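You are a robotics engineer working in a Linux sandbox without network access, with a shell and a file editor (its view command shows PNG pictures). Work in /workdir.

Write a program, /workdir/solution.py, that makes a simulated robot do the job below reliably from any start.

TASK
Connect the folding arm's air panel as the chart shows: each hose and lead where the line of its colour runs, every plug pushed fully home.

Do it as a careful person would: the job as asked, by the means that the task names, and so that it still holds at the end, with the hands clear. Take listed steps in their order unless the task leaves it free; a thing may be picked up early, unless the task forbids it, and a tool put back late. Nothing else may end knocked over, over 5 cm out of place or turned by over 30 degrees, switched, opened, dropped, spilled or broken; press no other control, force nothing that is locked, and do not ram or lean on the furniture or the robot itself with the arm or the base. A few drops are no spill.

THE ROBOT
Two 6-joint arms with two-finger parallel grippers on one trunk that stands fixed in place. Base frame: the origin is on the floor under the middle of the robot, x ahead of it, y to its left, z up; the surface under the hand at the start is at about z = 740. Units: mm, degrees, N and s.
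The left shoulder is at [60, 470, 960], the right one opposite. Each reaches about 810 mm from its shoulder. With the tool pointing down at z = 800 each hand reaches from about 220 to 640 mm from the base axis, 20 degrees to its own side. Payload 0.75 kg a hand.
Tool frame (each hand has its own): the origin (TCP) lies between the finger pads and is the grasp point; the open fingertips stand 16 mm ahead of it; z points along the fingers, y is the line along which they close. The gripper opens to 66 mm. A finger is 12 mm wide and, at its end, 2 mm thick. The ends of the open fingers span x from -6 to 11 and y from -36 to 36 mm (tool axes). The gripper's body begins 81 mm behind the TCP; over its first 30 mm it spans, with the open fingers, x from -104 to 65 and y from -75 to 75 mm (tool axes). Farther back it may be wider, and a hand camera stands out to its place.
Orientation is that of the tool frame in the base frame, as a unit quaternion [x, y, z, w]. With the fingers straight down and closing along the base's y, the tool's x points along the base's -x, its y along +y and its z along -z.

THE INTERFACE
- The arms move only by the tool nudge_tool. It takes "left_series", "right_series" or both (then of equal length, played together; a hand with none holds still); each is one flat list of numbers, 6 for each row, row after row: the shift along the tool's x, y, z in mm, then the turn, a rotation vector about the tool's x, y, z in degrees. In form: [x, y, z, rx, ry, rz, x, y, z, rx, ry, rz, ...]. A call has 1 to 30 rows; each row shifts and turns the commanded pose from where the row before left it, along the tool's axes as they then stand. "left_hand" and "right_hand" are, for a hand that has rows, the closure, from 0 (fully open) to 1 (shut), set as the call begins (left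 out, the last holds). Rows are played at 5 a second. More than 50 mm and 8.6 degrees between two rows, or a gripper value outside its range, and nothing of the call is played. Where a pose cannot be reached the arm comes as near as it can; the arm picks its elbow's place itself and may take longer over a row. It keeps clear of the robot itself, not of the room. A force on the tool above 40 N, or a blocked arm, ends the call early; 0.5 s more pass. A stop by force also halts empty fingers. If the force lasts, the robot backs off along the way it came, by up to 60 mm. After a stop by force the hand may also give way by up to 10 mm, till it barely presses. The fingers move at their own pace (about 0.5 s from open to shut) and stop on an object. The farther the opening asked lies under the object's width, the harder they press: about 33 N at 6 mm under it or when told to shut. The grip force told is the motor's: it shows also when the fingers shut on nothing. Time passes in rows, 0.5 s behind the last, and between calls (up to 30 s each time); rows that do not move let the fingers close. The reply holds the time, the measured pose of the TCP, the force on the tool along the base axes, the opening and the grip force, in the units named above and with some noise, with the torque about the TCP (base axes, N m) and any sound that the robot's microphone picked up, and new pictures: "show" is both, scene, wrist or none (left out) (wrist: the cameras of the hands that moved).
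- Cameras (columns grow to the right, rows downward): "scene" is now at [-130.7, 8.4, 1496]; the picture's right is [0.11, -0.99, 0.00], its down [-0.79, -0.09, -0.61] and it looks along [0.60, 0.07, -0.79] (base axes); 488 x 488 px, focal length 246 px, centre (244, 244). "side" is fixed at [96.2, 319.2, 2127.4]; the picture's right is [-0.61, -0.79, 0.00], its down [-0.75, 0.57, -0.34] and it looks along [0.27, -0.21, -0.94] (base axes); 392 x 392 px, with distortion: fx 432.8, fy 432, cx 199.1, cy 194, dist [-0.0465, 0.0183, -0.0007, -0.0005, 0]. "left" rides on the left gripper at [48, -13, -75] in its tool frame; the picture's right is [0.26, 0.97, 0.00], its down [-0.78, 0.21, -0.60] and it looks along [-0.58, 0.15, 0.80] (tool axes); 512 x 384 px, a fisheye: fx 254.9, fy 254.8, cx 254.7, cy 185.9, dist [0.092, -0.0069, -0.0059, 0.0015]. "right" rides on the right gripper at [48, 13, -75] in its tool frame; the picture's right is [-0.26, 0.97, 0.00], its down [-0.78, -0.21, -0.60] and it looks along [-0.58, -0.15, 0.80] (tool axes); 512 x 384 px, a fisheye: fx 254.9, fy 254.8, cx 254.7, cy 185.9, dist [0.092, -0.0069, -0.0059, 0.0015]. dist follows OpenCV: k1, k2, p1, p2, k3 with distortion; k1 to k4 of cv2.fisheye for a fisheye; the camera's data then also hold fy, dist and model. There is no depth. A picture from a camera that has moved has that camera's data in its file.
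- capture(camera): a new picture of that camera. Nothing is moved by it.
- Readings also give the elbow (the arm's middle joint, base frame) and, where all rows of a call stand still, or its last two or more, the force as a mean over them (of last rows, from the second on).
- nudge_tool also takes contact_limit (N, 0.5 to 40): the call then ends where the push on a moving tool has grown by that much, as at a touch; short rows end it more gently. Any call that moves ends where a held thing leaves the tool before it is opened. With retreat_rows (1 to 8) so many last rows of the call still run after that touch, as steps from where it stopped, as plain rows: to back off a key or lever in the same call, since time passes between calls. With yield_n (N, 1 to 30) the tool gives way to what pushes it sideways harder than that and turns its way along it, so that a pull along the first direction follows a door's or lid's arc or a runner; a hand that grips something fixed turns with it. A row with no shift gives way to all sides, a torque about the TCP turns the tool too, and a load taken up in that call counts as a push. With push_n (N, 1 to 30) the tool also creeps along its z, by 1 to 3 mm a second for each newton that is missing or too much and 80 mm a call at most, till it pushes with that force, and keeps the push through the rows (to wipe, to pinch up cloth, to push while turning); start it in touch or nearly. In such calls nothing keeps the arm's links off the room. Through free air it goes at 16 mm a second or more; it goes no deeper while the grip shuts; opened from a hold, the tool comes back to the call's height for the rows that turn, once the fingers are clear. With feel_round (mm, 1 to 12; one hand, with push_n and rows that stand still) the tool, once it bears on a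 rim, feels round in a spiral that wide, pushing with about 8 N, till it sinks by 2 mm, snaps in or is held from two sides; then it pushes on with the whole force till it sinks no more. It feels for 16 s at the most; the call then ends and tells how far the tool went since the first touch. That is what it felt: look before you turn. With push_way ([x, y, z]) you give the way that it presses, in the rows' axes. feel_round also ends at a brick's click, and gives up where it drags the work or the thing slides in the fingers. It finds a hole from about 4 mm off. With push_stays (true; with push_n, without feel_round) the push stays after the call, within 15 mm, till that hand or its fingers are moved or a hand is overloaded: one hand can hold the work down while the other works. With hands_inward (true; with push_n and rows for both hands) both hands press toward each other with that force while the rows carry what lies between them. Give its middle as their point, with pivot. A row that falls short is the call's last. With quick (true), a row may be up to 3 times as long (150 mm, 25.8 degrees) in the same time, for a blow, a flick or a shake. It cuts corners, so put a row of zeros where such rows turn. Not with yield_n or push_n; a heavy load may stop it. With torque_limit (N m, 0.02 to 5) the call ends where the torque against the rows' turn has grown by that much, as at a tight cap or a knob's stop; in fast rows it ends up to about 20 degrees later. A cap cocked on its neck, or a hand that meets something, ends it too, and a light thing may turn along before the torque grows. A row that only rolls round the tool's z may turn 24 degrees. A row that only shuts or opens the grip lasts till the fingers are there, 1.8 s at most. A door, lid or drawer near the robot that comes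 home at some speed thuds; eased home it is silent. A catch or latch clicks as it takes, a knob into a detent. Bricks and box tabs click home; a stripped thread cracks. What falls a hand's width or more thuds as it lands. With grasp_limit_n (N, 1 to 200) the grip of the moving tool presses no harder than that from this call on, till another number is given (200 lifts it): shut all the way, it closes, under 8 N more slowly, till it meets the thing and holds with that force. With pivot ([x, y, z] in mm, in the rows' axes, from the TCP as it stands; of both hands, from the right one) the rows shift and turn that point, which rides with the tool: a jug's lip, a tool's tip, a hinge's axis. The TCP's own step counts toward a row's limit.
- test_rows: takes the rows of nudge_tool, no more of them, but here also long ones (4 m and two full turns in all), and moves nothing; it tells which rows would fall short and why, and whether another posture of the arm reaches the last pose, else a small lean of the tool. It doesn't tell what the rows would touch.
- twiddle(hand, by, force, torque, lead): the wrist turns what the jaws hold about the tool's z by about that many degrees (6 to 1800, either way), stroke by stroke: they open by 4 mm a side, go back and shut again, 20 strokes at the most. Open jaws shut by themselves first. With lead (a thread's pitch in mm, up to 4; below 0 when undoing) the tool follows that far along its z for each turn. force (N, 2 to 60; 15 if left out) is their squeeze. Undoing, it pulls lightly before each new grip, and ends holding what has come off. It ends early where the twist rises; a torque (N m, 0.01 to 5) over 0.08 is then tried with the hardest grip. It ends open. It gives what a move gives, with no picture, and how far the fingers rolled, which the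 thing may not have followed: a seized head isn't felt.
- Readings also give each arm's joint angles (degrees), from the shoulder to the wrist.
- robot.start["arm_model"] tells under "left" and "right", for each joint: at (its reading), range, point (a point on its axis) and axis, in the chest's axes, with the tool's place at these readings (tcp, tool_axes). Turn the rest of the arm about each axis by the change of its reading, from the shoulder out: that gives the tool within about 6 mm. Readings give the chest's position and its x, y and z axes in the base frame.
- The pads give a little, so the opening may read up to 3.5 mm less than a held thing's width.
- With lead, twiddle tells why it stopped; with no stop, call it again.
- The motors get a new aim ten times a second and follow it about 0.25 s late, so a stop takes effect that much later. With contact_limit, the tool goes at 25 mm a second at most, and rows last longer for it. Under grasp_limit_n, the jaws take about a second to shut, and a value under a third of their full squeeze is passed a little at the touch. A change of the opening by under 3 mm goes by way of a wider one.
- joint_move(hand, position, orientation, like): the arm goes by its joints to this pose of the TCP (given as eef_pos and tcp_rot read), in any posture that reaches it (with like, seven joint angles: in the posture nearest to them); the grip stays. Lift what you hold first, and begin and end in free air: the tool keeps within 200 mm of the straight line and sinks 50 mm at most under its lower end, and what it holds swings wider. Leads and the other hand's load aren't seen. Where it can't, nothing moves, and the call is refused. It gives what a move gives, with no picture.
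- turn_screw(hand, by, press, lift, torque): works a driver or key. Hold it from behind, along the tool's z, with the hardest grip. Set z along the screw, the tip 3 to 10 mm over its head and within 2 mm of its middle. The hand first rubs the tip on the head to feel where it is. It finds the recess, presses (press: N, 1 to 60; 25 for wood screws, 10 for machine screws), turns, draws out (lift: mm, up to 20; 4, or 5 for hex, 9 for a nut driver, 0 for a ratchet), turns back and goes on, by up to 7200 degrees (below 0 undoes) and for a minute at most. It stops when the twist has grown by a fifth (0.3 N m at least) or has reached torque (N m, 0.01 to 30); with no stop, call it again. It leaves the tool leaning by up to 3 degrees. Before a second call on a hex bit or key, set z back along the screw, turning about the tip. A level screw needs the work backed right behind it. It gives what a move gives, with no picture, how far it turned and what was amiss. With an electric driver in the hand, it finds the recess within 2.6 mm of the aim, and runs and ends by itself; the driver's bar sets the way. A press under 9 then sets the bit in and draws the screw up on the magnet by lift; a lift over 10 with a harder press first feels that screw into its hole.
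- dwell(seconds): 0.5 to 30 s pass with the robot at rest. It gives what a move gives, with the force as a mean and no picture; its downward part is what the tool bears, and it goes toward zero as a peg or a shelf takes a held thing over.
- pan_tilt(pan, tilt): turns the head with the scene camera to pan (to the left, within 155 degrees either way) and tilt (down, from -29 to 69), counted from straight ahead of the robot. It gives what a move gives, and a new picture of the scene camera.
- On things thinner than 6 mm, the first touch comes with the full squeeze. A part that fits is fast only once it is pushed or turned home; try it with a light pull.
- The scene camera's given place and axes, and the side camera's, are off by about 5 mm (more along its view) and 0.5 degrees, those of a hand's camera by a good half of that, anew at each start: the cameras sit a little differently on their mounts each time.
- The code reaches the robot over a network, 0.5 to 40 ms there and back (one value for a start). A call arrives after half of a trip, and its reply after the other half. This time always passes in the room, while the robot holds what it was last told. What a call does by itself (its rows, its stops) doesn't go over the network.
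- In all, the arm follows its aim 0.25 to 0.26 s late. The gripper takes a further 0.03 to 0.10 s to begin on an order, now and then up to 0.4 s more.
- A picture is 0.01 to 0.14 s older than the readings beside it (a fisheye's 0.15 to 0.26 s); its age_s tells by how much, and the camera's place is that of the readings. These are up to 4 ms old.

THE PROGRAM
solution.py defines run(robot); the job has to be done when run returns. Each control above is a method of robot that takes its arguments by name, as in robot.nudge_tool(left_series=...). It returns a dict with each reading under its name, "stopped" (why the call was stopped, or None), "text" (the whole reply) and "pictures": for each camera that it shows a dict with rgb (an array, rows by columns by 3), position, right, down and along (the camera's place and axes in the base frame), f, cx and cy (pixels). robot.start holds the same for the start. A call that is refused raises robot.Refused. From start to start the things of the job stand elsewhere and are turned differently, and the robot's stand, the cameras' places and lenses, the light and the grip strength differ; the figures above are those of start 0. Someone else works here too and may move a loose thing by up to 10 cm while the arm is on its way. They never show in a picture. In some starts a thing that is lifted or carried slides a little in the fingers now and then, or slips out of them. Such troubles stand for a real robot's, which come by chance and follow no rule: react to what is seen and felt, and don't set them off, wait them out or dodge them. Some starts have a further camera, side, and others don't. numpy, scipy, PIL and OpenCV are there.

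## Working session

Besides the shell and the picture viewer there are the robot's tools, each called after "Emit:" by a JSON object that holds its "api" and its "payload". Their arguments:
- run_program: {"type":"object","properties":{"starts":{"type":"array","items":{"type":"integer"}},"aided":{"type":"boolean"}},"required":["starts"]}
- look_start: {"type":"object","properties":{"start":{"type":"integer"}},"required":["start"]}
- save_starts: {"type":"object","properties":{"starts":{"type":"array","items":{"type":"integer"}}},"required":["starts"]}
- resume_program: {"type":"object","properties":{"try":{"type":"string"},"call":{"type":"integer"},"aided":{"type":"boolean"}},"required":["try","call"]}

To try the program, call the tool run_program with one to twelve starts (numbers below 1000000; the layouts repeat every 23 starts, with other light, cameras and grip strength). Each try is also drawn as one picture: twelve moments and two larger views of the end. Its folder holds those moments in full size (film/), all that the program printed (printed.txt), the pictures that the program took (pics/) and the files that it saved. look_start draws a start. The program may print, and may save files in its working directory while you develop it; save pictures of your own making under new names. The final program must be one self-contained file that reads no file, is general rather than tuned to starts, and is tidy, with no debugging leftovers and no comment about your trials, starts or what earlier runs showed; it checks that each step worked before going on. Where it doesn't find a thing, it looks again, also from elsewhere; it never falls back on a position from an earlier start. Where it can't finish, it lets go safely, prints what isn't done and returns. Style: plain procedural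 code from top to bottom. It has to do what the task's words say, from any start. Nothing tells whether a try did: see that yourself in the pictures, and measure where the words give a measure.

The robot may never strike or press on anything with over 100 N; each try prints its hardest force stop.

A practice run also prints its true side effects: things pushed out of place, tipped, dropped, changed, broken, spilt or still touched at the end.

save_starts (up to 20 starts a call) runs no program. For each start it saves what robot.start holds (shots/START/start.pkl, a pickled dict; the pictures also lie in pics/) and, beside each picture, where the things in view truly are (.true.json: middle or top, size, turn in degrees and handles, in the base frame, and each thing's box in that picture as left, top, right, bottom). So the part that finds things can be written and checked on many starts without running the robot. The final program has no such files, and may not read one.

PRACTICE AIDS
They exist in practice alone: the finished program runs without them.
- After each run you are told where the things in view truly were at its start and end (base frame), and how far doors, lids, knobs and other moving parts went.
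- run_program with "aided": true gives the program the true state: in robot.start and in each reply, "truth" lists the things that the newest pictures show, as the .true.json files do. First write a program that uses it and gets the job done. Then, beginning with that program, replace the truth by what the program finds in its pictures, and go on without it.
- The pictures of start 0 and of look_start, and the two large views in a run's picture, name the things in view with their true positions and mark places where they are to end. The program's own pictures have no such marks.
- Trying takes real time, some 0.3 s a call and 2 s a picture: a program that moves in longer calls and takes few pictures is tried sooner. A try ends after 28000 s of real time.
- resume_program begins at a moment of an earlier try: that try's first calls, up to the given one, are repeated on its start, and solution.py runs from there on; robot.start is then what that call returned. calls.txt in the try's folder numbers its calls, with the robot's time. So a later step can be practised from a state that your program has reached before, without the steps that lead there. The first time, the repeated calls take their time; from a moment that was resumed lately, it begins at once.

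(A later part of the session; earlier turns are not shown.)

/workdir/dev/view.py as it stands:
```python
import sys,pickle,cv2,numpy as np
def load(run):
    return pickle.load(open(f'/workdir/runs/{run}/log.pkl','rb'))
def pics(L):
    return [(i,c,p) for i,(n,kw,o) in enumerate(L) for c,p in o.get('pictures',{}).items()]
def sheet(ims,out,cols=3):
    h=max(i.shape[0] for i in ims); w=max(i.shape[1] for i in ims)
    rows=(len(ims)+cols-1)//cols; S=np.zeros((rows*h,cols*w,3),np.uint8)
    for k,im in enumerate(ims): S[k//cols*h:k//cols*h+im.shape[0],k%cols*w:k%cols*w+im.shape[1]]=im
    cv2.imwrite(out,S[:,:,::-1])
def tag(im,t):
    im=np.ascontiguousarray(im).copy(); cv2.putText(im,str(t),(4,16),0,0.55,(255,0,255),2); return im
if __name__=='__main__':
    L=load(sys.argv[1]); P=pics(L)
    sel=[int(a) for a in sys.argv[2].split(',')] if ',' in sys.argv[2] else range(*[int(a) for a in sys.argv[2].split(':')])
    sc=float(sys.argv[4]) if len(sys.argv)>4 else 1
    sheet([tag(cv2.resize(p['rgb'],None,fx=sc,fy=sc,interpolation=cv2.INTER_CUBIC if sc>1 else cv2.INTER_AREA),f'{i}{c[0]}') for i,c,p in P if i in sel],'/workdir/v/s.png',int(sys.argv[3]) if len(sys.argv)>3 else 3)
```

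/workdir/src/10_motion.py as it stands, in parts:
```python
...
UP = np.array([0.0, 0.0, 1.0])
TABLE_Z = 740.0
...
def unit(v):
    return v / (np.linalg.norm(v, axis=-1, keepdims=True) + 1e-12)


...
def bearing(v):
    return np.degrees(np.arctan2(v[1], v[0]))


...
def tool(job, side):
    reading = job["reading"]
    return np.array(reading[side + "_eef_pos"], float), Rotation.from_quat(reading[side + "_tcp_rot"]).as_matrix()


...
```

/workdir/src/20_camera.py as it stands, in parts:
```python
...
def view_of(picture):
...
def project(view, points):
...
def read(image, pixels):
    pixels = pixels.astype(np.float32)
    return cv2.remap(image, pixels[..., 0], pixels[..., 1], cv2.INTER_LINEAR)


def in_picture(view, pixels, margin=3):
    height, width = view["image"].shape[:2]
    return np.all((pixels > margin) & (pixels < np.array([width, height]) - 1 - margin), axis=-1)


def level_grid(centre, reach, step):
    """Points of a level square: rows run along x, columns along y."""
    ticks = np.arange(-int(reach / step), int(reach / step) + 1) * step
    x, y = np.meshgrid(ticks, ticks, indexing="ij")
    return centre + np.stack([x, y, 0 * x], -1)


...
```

View /workdir/v/s.png

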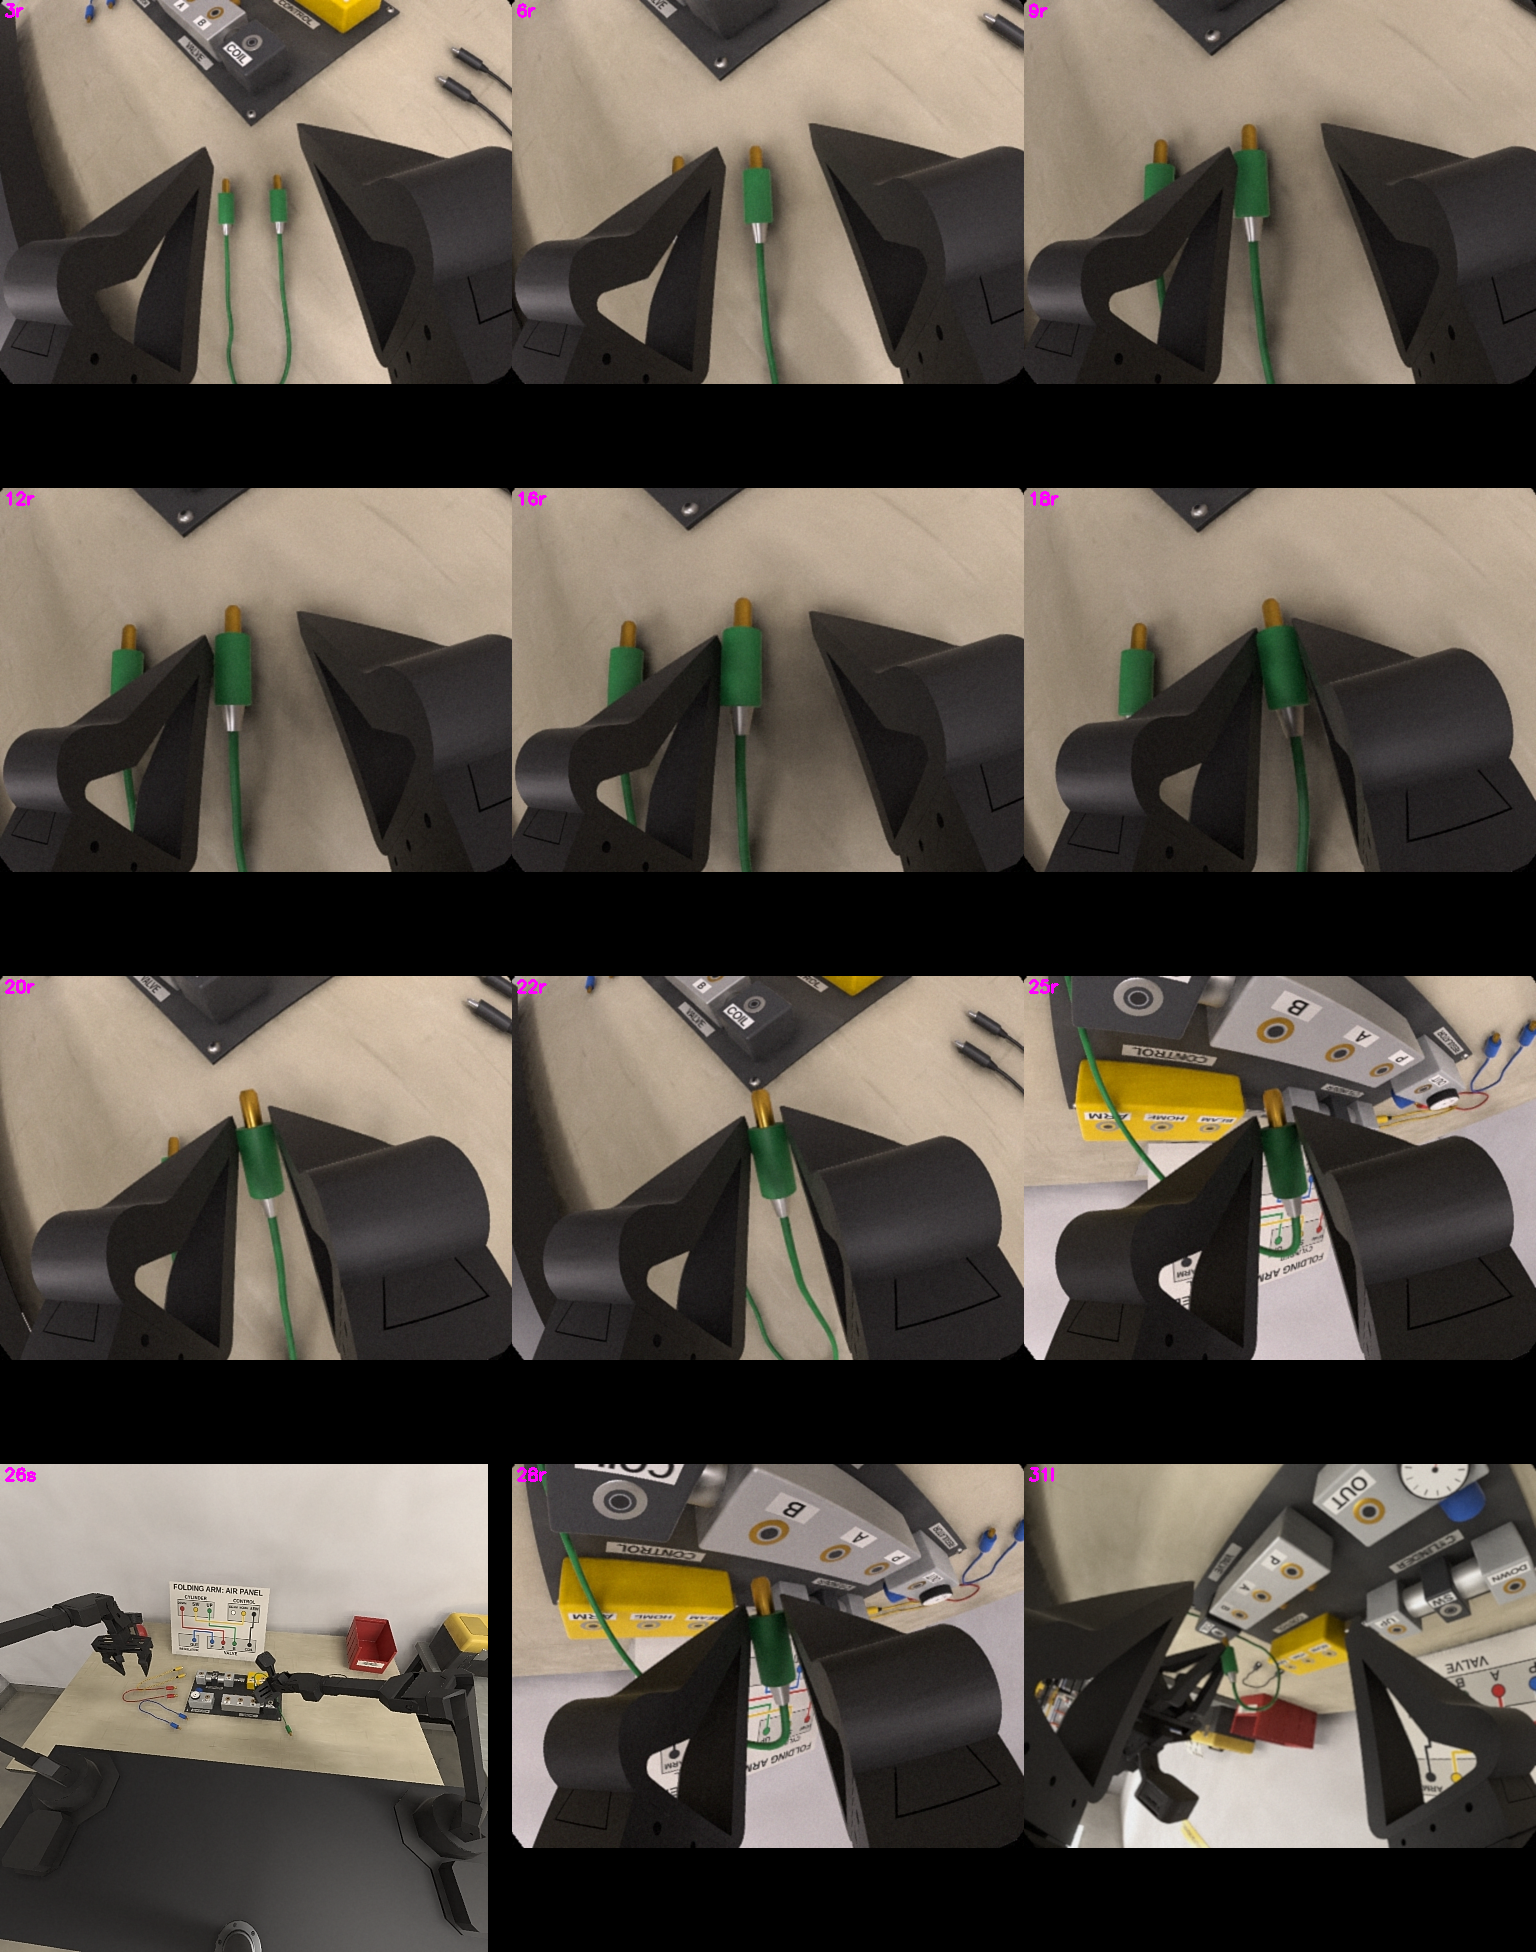

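```bash
cd /workdir; cat > dev/col.py <<'E'
import pickle,json
exec(open('/workdir/src/10_motion.py').read()+open('/workdir/src/20_camera.py').read())
np.set_printoptions(precision=2,suppress=True,linewidth=170)
D={}; T=[]
for i in range(40):
    s=pickle.load(open(f'shots/{i}/start.pkl','rb'))
    for c in ('left','right'):
        v=view_of(s['pictures'][c]); im=v['image']
        g=level_grid(np.array([400,0,740.]),450,8).reshape(-1,3); g=g[(g[:,0]>270)&(g[:,0]<700)]
        uv=project(v,g); uv=uv[in_picture(v,uv,20)&(uv[:,1]<115)]; px=read(im,uv[None])[0]
        px=px[px.mean(1)>0.6*np.percentile(px.mean(1),80)]; tab=np.median(px,0); T.append(tab)
        L=np.log(cv2.GaussianBlur(im,(0,0),1.5)+4)-np.log(tab+4)
        for t in json.load(open(f'shots/{i}/pics/000_{c}.true.json'))['things']:
            if 'plug' not in t['name']: continue
            col=t['name'].split()[0]; u=project(v,np.array(t['centre']))
            if not in_picture(v,u,20) or (u[1]>110 and not 200<u[0]<315): continue
            x,y=u.astype(int); w=L[y-15:y+16,x-15:x+16].reshape(-1,3)
            sc={'red':w[:,0]-w[:,1],'green':w[:,1]-w[:,0],'blue':w[:,2]-w[:,0],'yellow':w[:,0]-w[:,2],'black':-w.sum(1)}[col]
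            D.setdefault(col,[]).append(np.median(w[np.argsort(-sc)[:30]],0))
T=np.array(T); print('table',np.percentile(T,[0,50,100],axis=0), np.percentile(np.log(T/T[:,1:2]),[0,50,100],axis=0))
for c,d in D.items():
    d=np.array(d); e=np.c_[d[:,0]-d[:,1],d[:,2]-d[:,1],d.max(1)]; print(c,len(d),'r-g,b-g,max',np.percentile(e,[2,20,50,80,98],axis=0).T.round(2).tolist())
E
python3 dev/col.py; python3 - <<'E'
import sys; sys.path.insert(0,'/workdir/dev')
from view import *
L=load('006_start0'); P={i:p for i,c,p in pics(L)}
sheet([cv2.resize(P[i]['rgb'][100:270,190:315],None,fx=4,fy=4,interpolation=cv2.INTER_CUBIC) for i in (16,18,20)],'/workdir/v/s.png',3)
E
```

```text
table [[138.   127.53 102.72]
 [181.98 168.12 140.96]
 [240.05 225.06 186.94]] [[-0.02  0.   -0.28]
 [ 0.07  0.   -0.19]
 [ 0.17  0.   -0.07]]
blue 85 r-g,b-g,max [[-0.62, -0.58, -0.54, -0.48, -0.0], [0.03, 0.65, 0.69, 0.73, 0.75], [-0.21, 0.05, 0.14, 0.19, 0.22]]
red 85 r-g,b-g,max [[0.32, 0.9, 0.95, 1.01, 1.06], [-0.03, 0.02, 0.03, 0.05, 0.07], [-0.18, -0.1, -0.05, 0.0, 0.09]]
yellow 73 r-g,b-g,max [[0.06, 0.09, 0.12, 0.13, 0.14], [-1.2, -1.1, -0.95, -0.82, -0.66], [0.03, 0.07, 0.12, 0.17, 0.25]]
green 59 r-g,b-g,max [[-0.83, -0.78, -0.7, -0.64, -0.31], [-0.42, -0.39, -0.35, -0.31, -0.26], [-0.51, -0.32, -0.22, -0.09, 0.02]]
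black 50 r-g,b-g,max [[-0.04, -0.03, -0.02, -0.01, 0.0], [0.03, 0.06, 0.08, 0.09, 0.1], [-1.04, -0.79, -0.72, -0.59, -0.51]]
```

View /workdir/v/s.png

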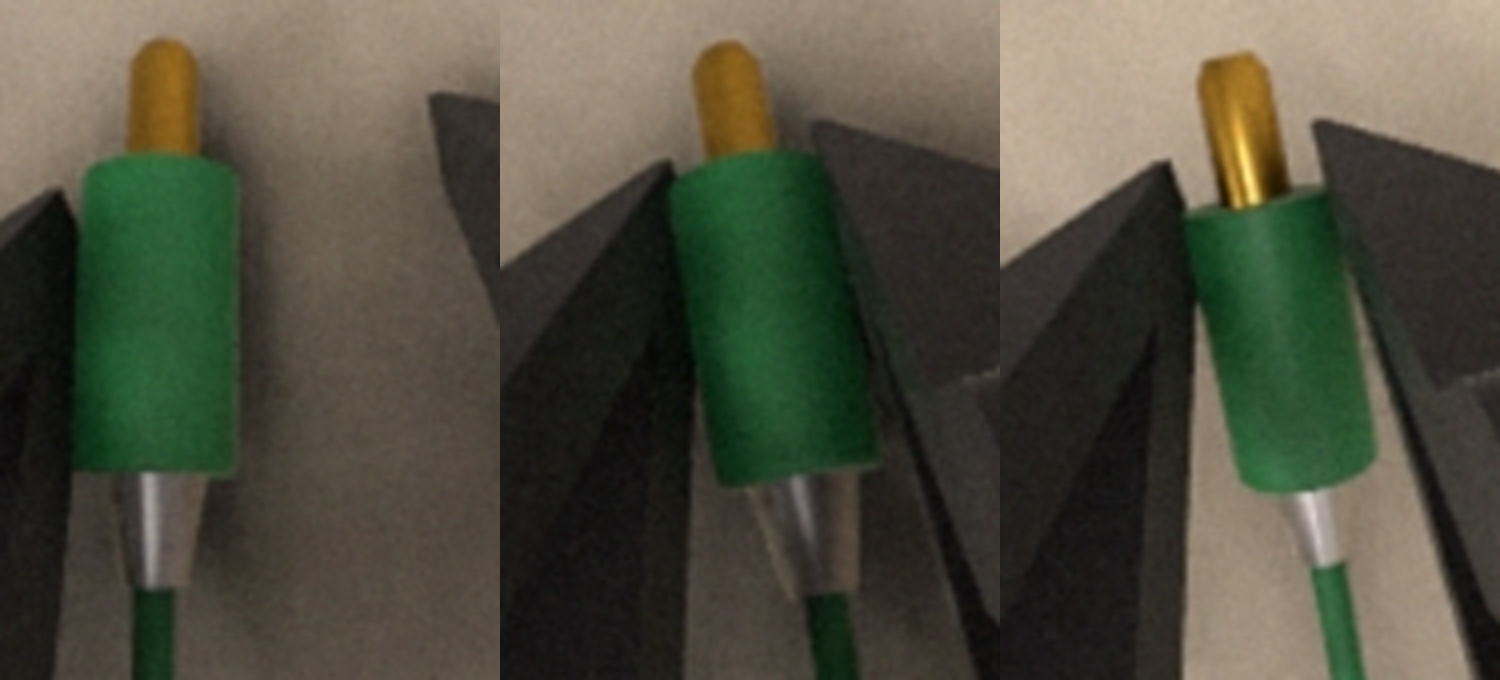

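```bash
cd /workdir && cat > src/30_plugs.py <<'E'

# ---------------------------------------------------------------- plugs
# A plug is given by the middle of its barrel's front face and by its axis, which points along the pin.

BARREL, TAIL = 29.0, 10.0
HOSE, LEAD = {"radius": 7.5, "pin": 13.0}, {"radius": 6.5, "pin": 9.0}
KIND = {"red": HOSE, "green": HOSE, "blue": HOSE, "yellow": LEAD, "black": LEAD}
# Tints beside that of the table: log(red / green), log(blue / green).
TINT = {"red": (0.95, 0.03), "green": (-0.7, -0.35), "blue": (-0.54, 0.69), "yellow": (0.12, -0.95),
        "brass": (0.25, -0.8)}


def table_colour(view):
    points = level_grid(np.array([480.0, 0, TABLE_Z]), 500, 6).reshape(-1, 3)
    pixels = project(view, points[(points[:, 0] > 270) & (points[:, 0] < 720)])
    colours = read(view["image"], pixels[in_picture(view, pixels, 20)][None])[0] + 4
    tint = np.log(colours / colours[:, 1:2])
    colours = colours[(np.abs(tint[:, 0] - 0.07) < 0.2) & (np.abs(tint[:, 2] + 0.22) < 0.17)]
    return np.median(colours[colours[:, 1] >= 0.7 * np.percentile(colours[:, 1], 80)], axis=0)


def likeness(view, colour):
    """For each pixel, from 0 to 1, how well it matches a colour."""
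    if colour not in view:
        light = np.log((cv2.GaussianBlur(view["image"], (0, 0), 0.7) + 4) / view["table"]).astype(np.float32)
        a, b = light[..., 0] - light[..., 1], light[..., 2] - light[..., 1]
        if colour == "black":
            match = np.clip((-light.max(2) - 0.25) / 0.4, 0, 1) * np.clip((0.4 - np.hypot(a, b - 0.08)) / 0.15, 0, 1)
        else:
            ta, tb = TINT[colour]
            size = np.hypot(ta, tb)
            along, across = (a * ta + b * tb) / size**2, np.abs(a * tb - b * ta) / size**2
            match = np.clip((along - 0.2) / 0.4, 0, 1) * np.clip((0.2 + 0.4 * along - across) / 0.15, 0, 1)
        view[colour] = match.astype(np.float32)
    return view[colour]


def colour_amount(view, colour):
    """A picture that is linear in the share of a colour, so that blur does not shift its edges."""
    image = view["image"] / view["table"].astype(np.float32)
    if colour == "black":
        return -image.mean(2)
    paint = np.exp([TINT[colour][0], 0, TINT[colour][1]])
    paint = paint / paint.max()
    weights = paint - paint.mean()
    return image @ (weights / (weights @ paint)).astype(np.float32)


def outline(eye, face, axis, radius):
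    """Points on the outline of barrels as seen from a place, and the outward direction at each."""
    face, axis = face[..., None, :], axis[..., None, :]
    height = np.sum((eye - face) * axis, -1, keepdims=True)
    toward = eye - face - height * axis
    cos = np.minimum(radius / np.linalg.norm(toward, axis=-1, keepdims=True), 0.9)
    toward = unit(toward)
    across = np.cross(axis, toward)
    points, normals = [], []
    for hand in (-1, 1):
        normal = cos * toward + hand * np.sqrt(1 - cos**2) * across
        points.append(face + radius * normal - np.linspace(2, BARREL - 2, 12)[:, None] * axis)
        normals.append(normal + 0 * points[-1])
    angles = np.radians([-58, -48, -38, -12, 12, 38, 48, 58])[:, None]
    for end, outward, shown in ((face, axis, height > 0), (face - BARREL * axis, -axis, height < -BARREL)):
        rim = np.cos(angles) * np.where(shown, -toward, toward) + np.sin(angles) * across
        tangent = np.cross(axis, rim)
        points.append(end + radius * rim)
        normal = unit(np.cross(tangent, points[-1] - eye))
        normals.append(normal * np.sign(np.sum(normal * (outward + rim), -1, keepdims=True)))
    return np.concatenate(points, -2), np.concatenate(normals, -2)


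def cover(view, colour, face, axis):
    """For many guessed poses: how much the colour fills the barrel and ends at its outline."""
    points, normals = outline(view["position"], face, axis, KIND[colour]["radius"])
    match = likeness(view, colour)
    inside, outside = (read(match, project(view, points + k * normals)) for k in (-2.0, 2.0))
    return (inside - outside).mean(-1)


def find_edges(view, colour, face, axis, reach):
    points, normals = outline(view["position"], face, axis, KIND[colour]["radius"])
    pixels = project(view, points)
    outward = unit(project(view, points + 0.1 * normals) - pixels)
    steps = np.arange(-reach - 2.5, reach + 2.6, 0.25)
    line = pixels[:, None] + steps[:, None] * outward[:, None]
    sideways = outward[:, None, ::-1] * [1, -1]
    amount = colour_amount(view, colour)
    profile = np.mean([read(amount, line + k * sideways) for k in (-1, 0, 1)], axis=0)
    fall = -ndimage.gaussian_filter1d(profile, 2.8, axis=1, order=1)[:, 10:-10] * 4
    match = read(likeness(view, colour), line)
    best = np.argmax(fall * (match[:, :-20] + 0.05) * np.exp(-0.5 * (steps[10:-10] / reach)**2), axis=1)
    rows = np.arange(len(points))
    for _ in range(3):
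        best = np.clip(best, 1, fall.shape[1] - 2)
        best = best + np.argmax([fall[rows, best + k] for k in (-1, 0, 1)], axis=0) - 1
    best = np.clip(best, 1, fall.shape[1] - 2)
    before, top, after = (fall[rows, best + k] for k in (-1, 0, 1))
    offset = steps[10:-10][best] + 0.125 * (after - before) / np.maximum(2 * top - before - after, 1e-6)
    found = ((top > np.maximum(before, after)) & (top > 0.025) & (match[rows, best] > 0.5)
             & (match[rows, best + 20] < 0.6) & in_picture(view, pixels))
    return pixels + offset[:, None] * outward, outward, found


def fit_plug(views, colour, face, axis, doubt):
    """Fit a plug's outline to pictures. doubt(face, axis) gives the misfit with what is known besides.
    Gives the face, the axis and the share of the outline that was confirmed."""
    radius = KIND[colour]["radius"]
    tilts = np.linalg.svd(axis[None])[2][1:]
    middle = face - BARREL / 2 * axis

    def pose(x):
        turned = unit(axis + x[3:] @ tilts / 20)
        return middle + x[:3] + BARREL / 2 * turned, turned

    def gaps(x):
        return np.concatenate([
            np.sum((project(view, outline(view["position"], *pose(x), radius)[0]) - spot) * outward, -1)[found]
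            for view, (spot, outward, found) in zip(views, edges)])

    def misfit(x):
        gap = gaps(x)
        return np.r_[np.sign(gap) * np.sqrt(np.log1p((gap / slack)**2)) * slack / 0.35, doubt(*pose(x))]

    x = np.zeros(5)
    for reach, slack in ((5, 2.0), (3, 1.0), (2, 0.5)):
        edges = [find_edges(view, colour, *pose(x), reach) for view in views]
        x = least_squares(misfit, x, max_nfev=15).x
    return (*pose(x), np.sum(np.abs(gaps(x)) < 0.9) / (40 * len(views)))

E
cat > dev/tools.py <<'E'
import sys,pickle,glob,os
sys.path.insert(0,'/workdir/dev')
from view import load,pics,sheet,tag
for _f in sorted(glob.glob('/workdir/src/*.py')): exec(compile(open(_f).read(),_f,'exec'))
np.set_printoptions(precision=2,suppress=True,linewidth=170)
def loadn(n,k=0): return load(sorted(os.path.basename(d) for d in glob.glob(f'/workdir/runs/{int(n):03d}*'))[k])
def getv(L,i,cam=None,table=None):
    P=L[i][2]['pictures']; v=view_of(P[cam] if cam else list(P.values())[0])
    v['table']=table_colour(v) if table is None else table
    return v
def reading_at(L,i):
    while 'left_eef_pos' not in L[i][2]: i-=1
    return L[i][2]
def toolat(L,i,side): return tool({'reading':reading_at(L,i)},side)
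def draw_plug(v,col,face,axis,half=50,z=4):
    pts,_=outline(v['position'],face,axis,KIND[col]['radius']); uv=project(v,pts); c=project(v,face-8*axis).astype(int)
    o=c-half; M=np.array([[z,0,-o[0]*z],[0,z,-o[1]*z]],float)
    im=cv2.warpAffine(v['rgb'],M,(2*half*z,2*half*z),flags=cv2.INTER_CUBIC)
    sp,_,f=find_edges(v,col,face,axis,2)
    for u,s,k in zip(uv,sp,f):
        cv2.circle(im,tuple(((u-o)*z).round().astype(int).tolist()),1,(255,255,255) if k and np.linalg.norm(u-s)<0.9 else (255,0,255),-1)
    cv2.circle(im,tuple(((project(v,face+KIND[col]['pin']*axis)-o)*z).round().astype(int).tolist()),2,(0,255,255),-1)
    return im
E
cat > dev/t1.py <<'E'
from tools import *
import time
L=loadn(6); ims=[]; tab=getv(L,3)['table']; print(tab)
for i in (3,6,9,12,16,18,20,22,25,28):
    v=getv(L,i,table=tab); p,R=toolat(L,i,'right'); t0=time.time()
    if i<18:
        H=np.array([(x,y,h) for x in np.arange(360,400,2.) for y in np.arange(-175,-135,2.) for h in range(40,80,8)])
        F=np.c_[H[:,:2],np.full(len(H),747.5)]; A=np.c_[np.cos(np.radians(H[:,2])),np.sin(np.radians(H[:,2])),0*H[:,2]]
    else:
        H=np.array([(x,y,z,h) for x in np.arange(-10,25,2.) for y in (-3,0,3) for z in np.arange(-5,35,2.) for h in range(20,100,8)])
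        F=p+H[:,:3]@R.T; A=np.c_[np.sin(np.radians(H[:,3])),0*H[:,3],np.cos(np.radians(H[:,3]))]@R.T
    s=cover(v,'green',F,A); k=s.argmax(); t1=time.time()
    f,a,q=fit_plug([v],'green',F[k],A[k],lambda f,a:np.r_[(f-F[k])/20,(a-A[k])/0.5])
    at=a@R; print(i,s[k].round(2),'face',f,'axis',bearing(a).round(1),np.degrees(np.arcsin(a[2])).round(1),'tool',(f-p)@R,np.degrees([np.arctan2(at[0],at[2]),np.arcsin(at[1])]),q,round(t1-t0,2),round(time.time()-t1,2))
    ims.append(draw_plug(v,'green',f,a,60,3))
sheet(ims[2:],'/workdir/v/s.png',4)
E
cd dev; python3 t1.py
```

```text
[193.62 175.71 155.  ]
3 0.97 face [ 377.51 -157.29  734.81] axis 54.8 -0.1 tool [-95.85  -4.05 110.75] [44.23  8.05] 1.0 0.02 0.06
6 0.99 face [ 369.75 -151.82  739.39] axis 55.3 -0.1 tool [-25.89 -12.72  43.42] [44.7   7.86] 1.0 0.03 0.06
9 0.91 face [ 369.16 -149.71  737.98] axis 55.3 -1.3 tool [ -5.83 -15.02  28.81] [43.83  7.44] 0.75 0.02 0.07
12 0.93 face [ 373.51 -152.2   740.56] axis 53.2 0.5 tool [-0.16 -9.67 21.19] [45.53  9.94] 0.95 0.02 0.07
16 0.96 face [ 375.   -152.66  740.85] axis 51.8 0.4 tool [ 5.47 -7.74 14.03] [44.86 11.17] 0.775 0.02 0.06
18 0.87 face [ 382.5  -158.24  739.44] axis 62.0 0.7 tool [ 3.7   0.04 13.69] [45.24  0.58] 0.675 0.15 0.06
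20 0.94 face [ 380.3  -158.05  783.59] axis 61.7 17.7 tool [-1.43 -0.63 17.55] [62.08  1.39] 0.8 0.08 0.06
22 0.94 face [ 380.39 -158.72  845.73] axis 61.8 17.4 tool [-1.65 -0.68 18.16] [62.13  1.27] 0.8 0.08 0.06
25 0.96 face [452.24  29.52 838.43] axis -136.0 -70.4 tool [-1.54 -1.56 20.07] [63.57  1.1 ] 0.75 0.08 0.07
28 0.97 face [452.7   30.23 827.  ] axis -134.8 -68.8 tool [-0.37 -1.66 18.58] [66.12  1.04] 0.775 0.09 0.08
```

View /workdir/v/s.png

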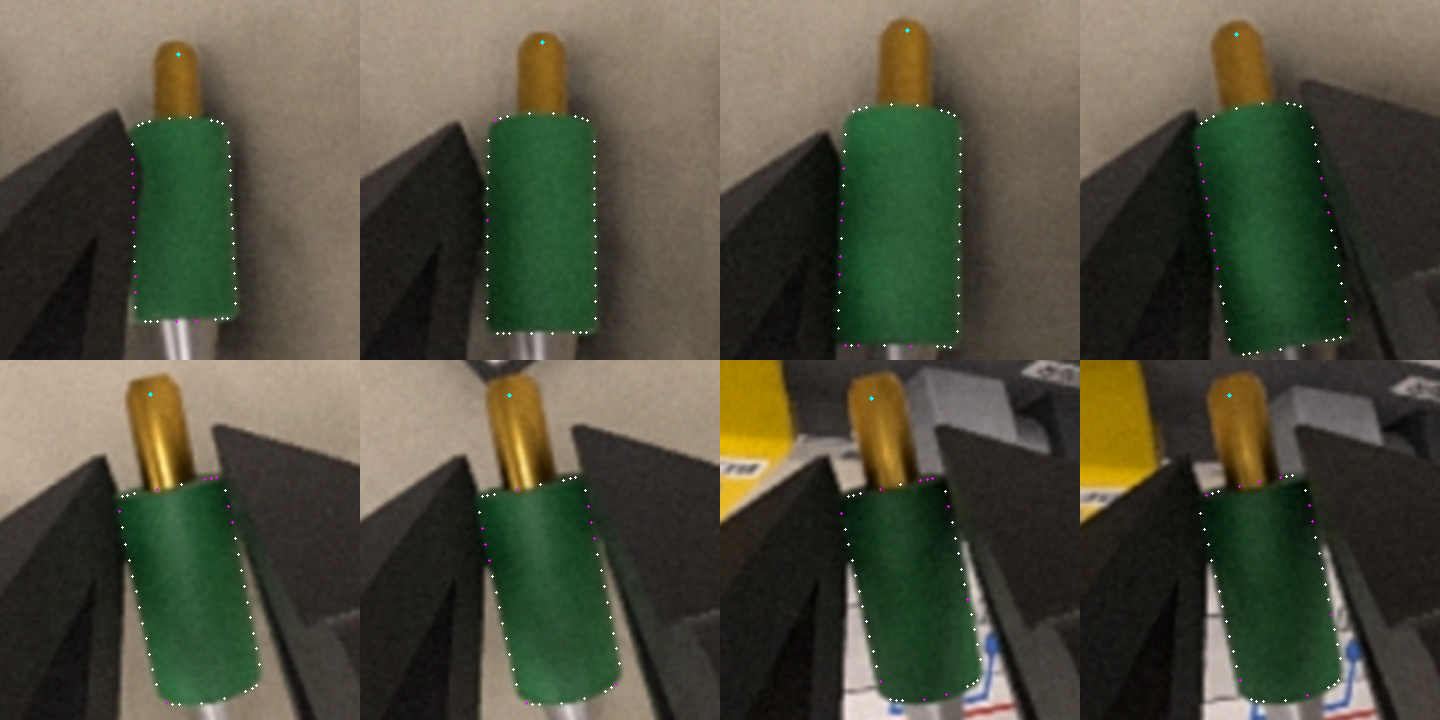

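```bash
cd /workdir/dev; cat > t2.py <<'E'
from tools import *
import tools
L=loadn(6); tab=getv(L,3)['table']
V=[getv(L,i,table=tab) for i in (3,6,12)]
F=[np.array(f) for f in ([377.51,-157.29,734.81],[369.75,-151.82,739.39],[373.51,-152.2,740.56])]
A=np.array([np.cos(.955),np.sin(.955),0])
for v,f in zip(V,F):
    f,a,q=fit_plug([v],'green',f,A,lambda f,a:np.r_[a[2]/0.001])
    E=find_edges(v,'green',f,a,2)
    def res(x):
        tools.BARREL=x[0]; aa=unit(a+x[4]*np.cross(UP,a))
        return np.sum((project(v,outline(v['position'],f+x[1:4],aa,7.5)[0])-E[0])*E[1],-1)[E[2]]
    s=least_squares(res,[29,0,0,0,0],loss='soft_l1',f_scale=0.3); tools.BARREL=29
    d=f+s.x[1:4]-v['position']; print('len/dia',s.x[0]/15,'cam',v['position'],'rel',d,'rms',s.fun.std())
# pin and overall size
for i,uv in ((12,None),):
    v=getv(L,i,table=tab); f,a,q=fit_plug([v],'green',F[2],A,lambda f,a:np.r_[a[2]/0.001])
    w=unit(np.cross(a,f-v['position'])); s,t=np.meshgrid(np.arange(-45,20,0.05),np.arange(-10,10,0.05))
    im=read(v['rgb'],project(v,f+s[...,None]*a+t[...,None]*w))
    for k in range(0,1300,20): im[:(16 if k%100==0 else 6),k]=255
    for k in range(0,400,20): im[k,:(16 if k%100==0 else 6)]=255
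    sheet([im],'/workdir/v/s.png',1)
E
python3 t2.py
```

```text
len/dia 1.9404862574373374 cam [ 376.1 -193.3  967.6] rel [   1.42   36.11 -233.32] rms 0.13933702238711262
len/dia 1.8926263005459225 cam [ 377.9 -192.5  875.4] rel [  -8.09   39.98 -133.94] rms 0.15401737861702416
len/dia 1.888149683378791 cam [ 378.1 -192.9  842.5] rel [  -4.76   40.17 -101.19] rms 0.36180326201464447
```

View /workdir/v/s.png

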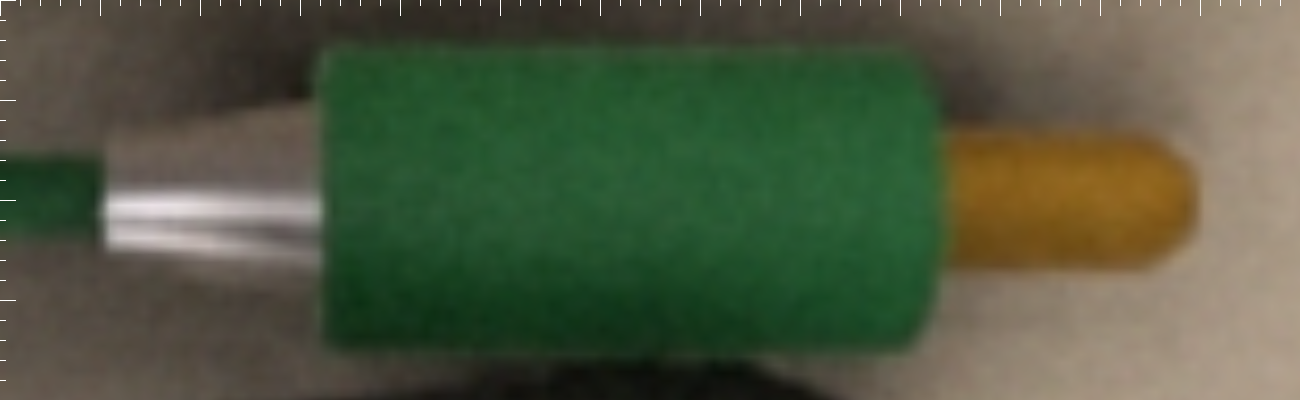

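```bash
cd /workdir/dev; sed -i 's/BARREL, TAIL = 29.0, 10.0/BARREL, TAIL = 28.0, 10.0/; s/"pin": 13.0/"pin": 14.0/; s/"pin": 9.0/"pin": 10.0/' ../src/30_plugs.py
cat > t3.py <<'E'
from tools import *
import tools
L=loadn(6); tab=getv(L,3)['table']
F=[np.array(f) for f in ([377.51,-157.29,738.81],[369.75,-151.82,741.39],[373.51,-152.2,742.56])]
A=np.array([np.cos(.955),np.sin(.955),0])
for g in (1,1.5,2.2):
    def colour_amount(view, colour):
        image = (view["image"] / view["table"].astype(np.float32))**g
        paint = np.exp([TINT[colour][0], 0, TINT[colour][1]])**g
        paint = paint / paint.max()
        weights = paint - paint.mean()
        return image @ (weights / (weights @ paint)).astype(np.float32)*g
    tools.colour_amount=colour_amount
    for i,f in zip((3,6,12),F):
        v=getv(L,i,table=tab)
        f,a,q=fit_plug([v],'green',f,A,lambda f,a:np.r_[a[2]/0.001])
        E=find_edges(v,'green',f,a,2); e=np.sum((project(v,outline(v['position'],f,a,7.5)[0])-E[0])*E[1],-1)
        print(g,i,f,q,'sides',e[:24][E[2][:24]].mean().round(2),'ends',e[24:][E[2][24:]].mean().round(2))
    for i in (20,22,25,28):
        v=getv(L,i,table=tab); p,R=toolat(L,i,'right'); f0=p+R@[0,-1,16]; a0=R@[0.92,0,0.38]
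        f,a,q=fit_plug([v],'green',f0,a0,lambda f,a:np.r_[(f-f0)/20]); at=a@R
        print('   ',i,(f-p)@R,np.degrees([np.arctan2(at[0],at[2]),np.arcsin(at[1])]),q)
E
python3 t3.py
```

```text
1 3 [ 377.38 -158.29  740.44] 1.0 sides 0.22 ends -0.17
1 6 [ 369.85 -152.96  742.7 ] 1.0 sides 0.12 ends -0.09
1 12 [ 373.27 -153.03  741.83] 0.95 sides 0.04 ends -0.17
    20 [-1.27 -0.48 16.05] [63.61  1.45] 0.85
    22 [-0.8  -0.25 15.23] [69.21  2.31] 0.825
    25 [-1.8  -1.16 18.13] [69.19  2.44] 0.725
    28 [ 1.05 -0.92 14.6 ] [73.36  2.52] 0.75
1.5 3 [ 377.37 -158.74  743.86] 1.0 sides 0.15 ends -0.13
1.5 6 [ 369.88 -153.08  743.39] 1.0 sides 0.04 ends -0.04
1.5 12 [ 373.36 -153.37  743.02] 0.975 sides 0.05 ends -0.1
    20 [ 0.54 -0.05 14.06] [62.14  1.56] 0.725
    22 [ 0.44  0.19 14.36] [62.17  2.2 ] 0.825
    25 [ 2.04 -0.04 13.64] [62.01  2.34] 0.475
    28 [ 3.6   0.11 12.6 ] [62.38  3.06] 0.575
2.2 3 [ 377.32 -159.07  746.91] 1.0 sides 0.01 ends -0.04
2.2 6 [ 369.88 -153.15  743.85] 1.0 sides -0.03 ends -0.04
2.2 12 [ 373.44 -153.63  744.01] 1.0 sides 0.09 ends -0.08
    20 [ 1.56  0.38 12.61] [62.19  2.14] 0.65
    22 [ 1.68  0.83 12.65] [62.14  3.09] 0.65
    25 [ 2.48 -0.57 13.09] [62.3   0.54] 0.35
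    28 [ 2.41 -1.35 13.52] [62.52 -0.98] 0.4
```

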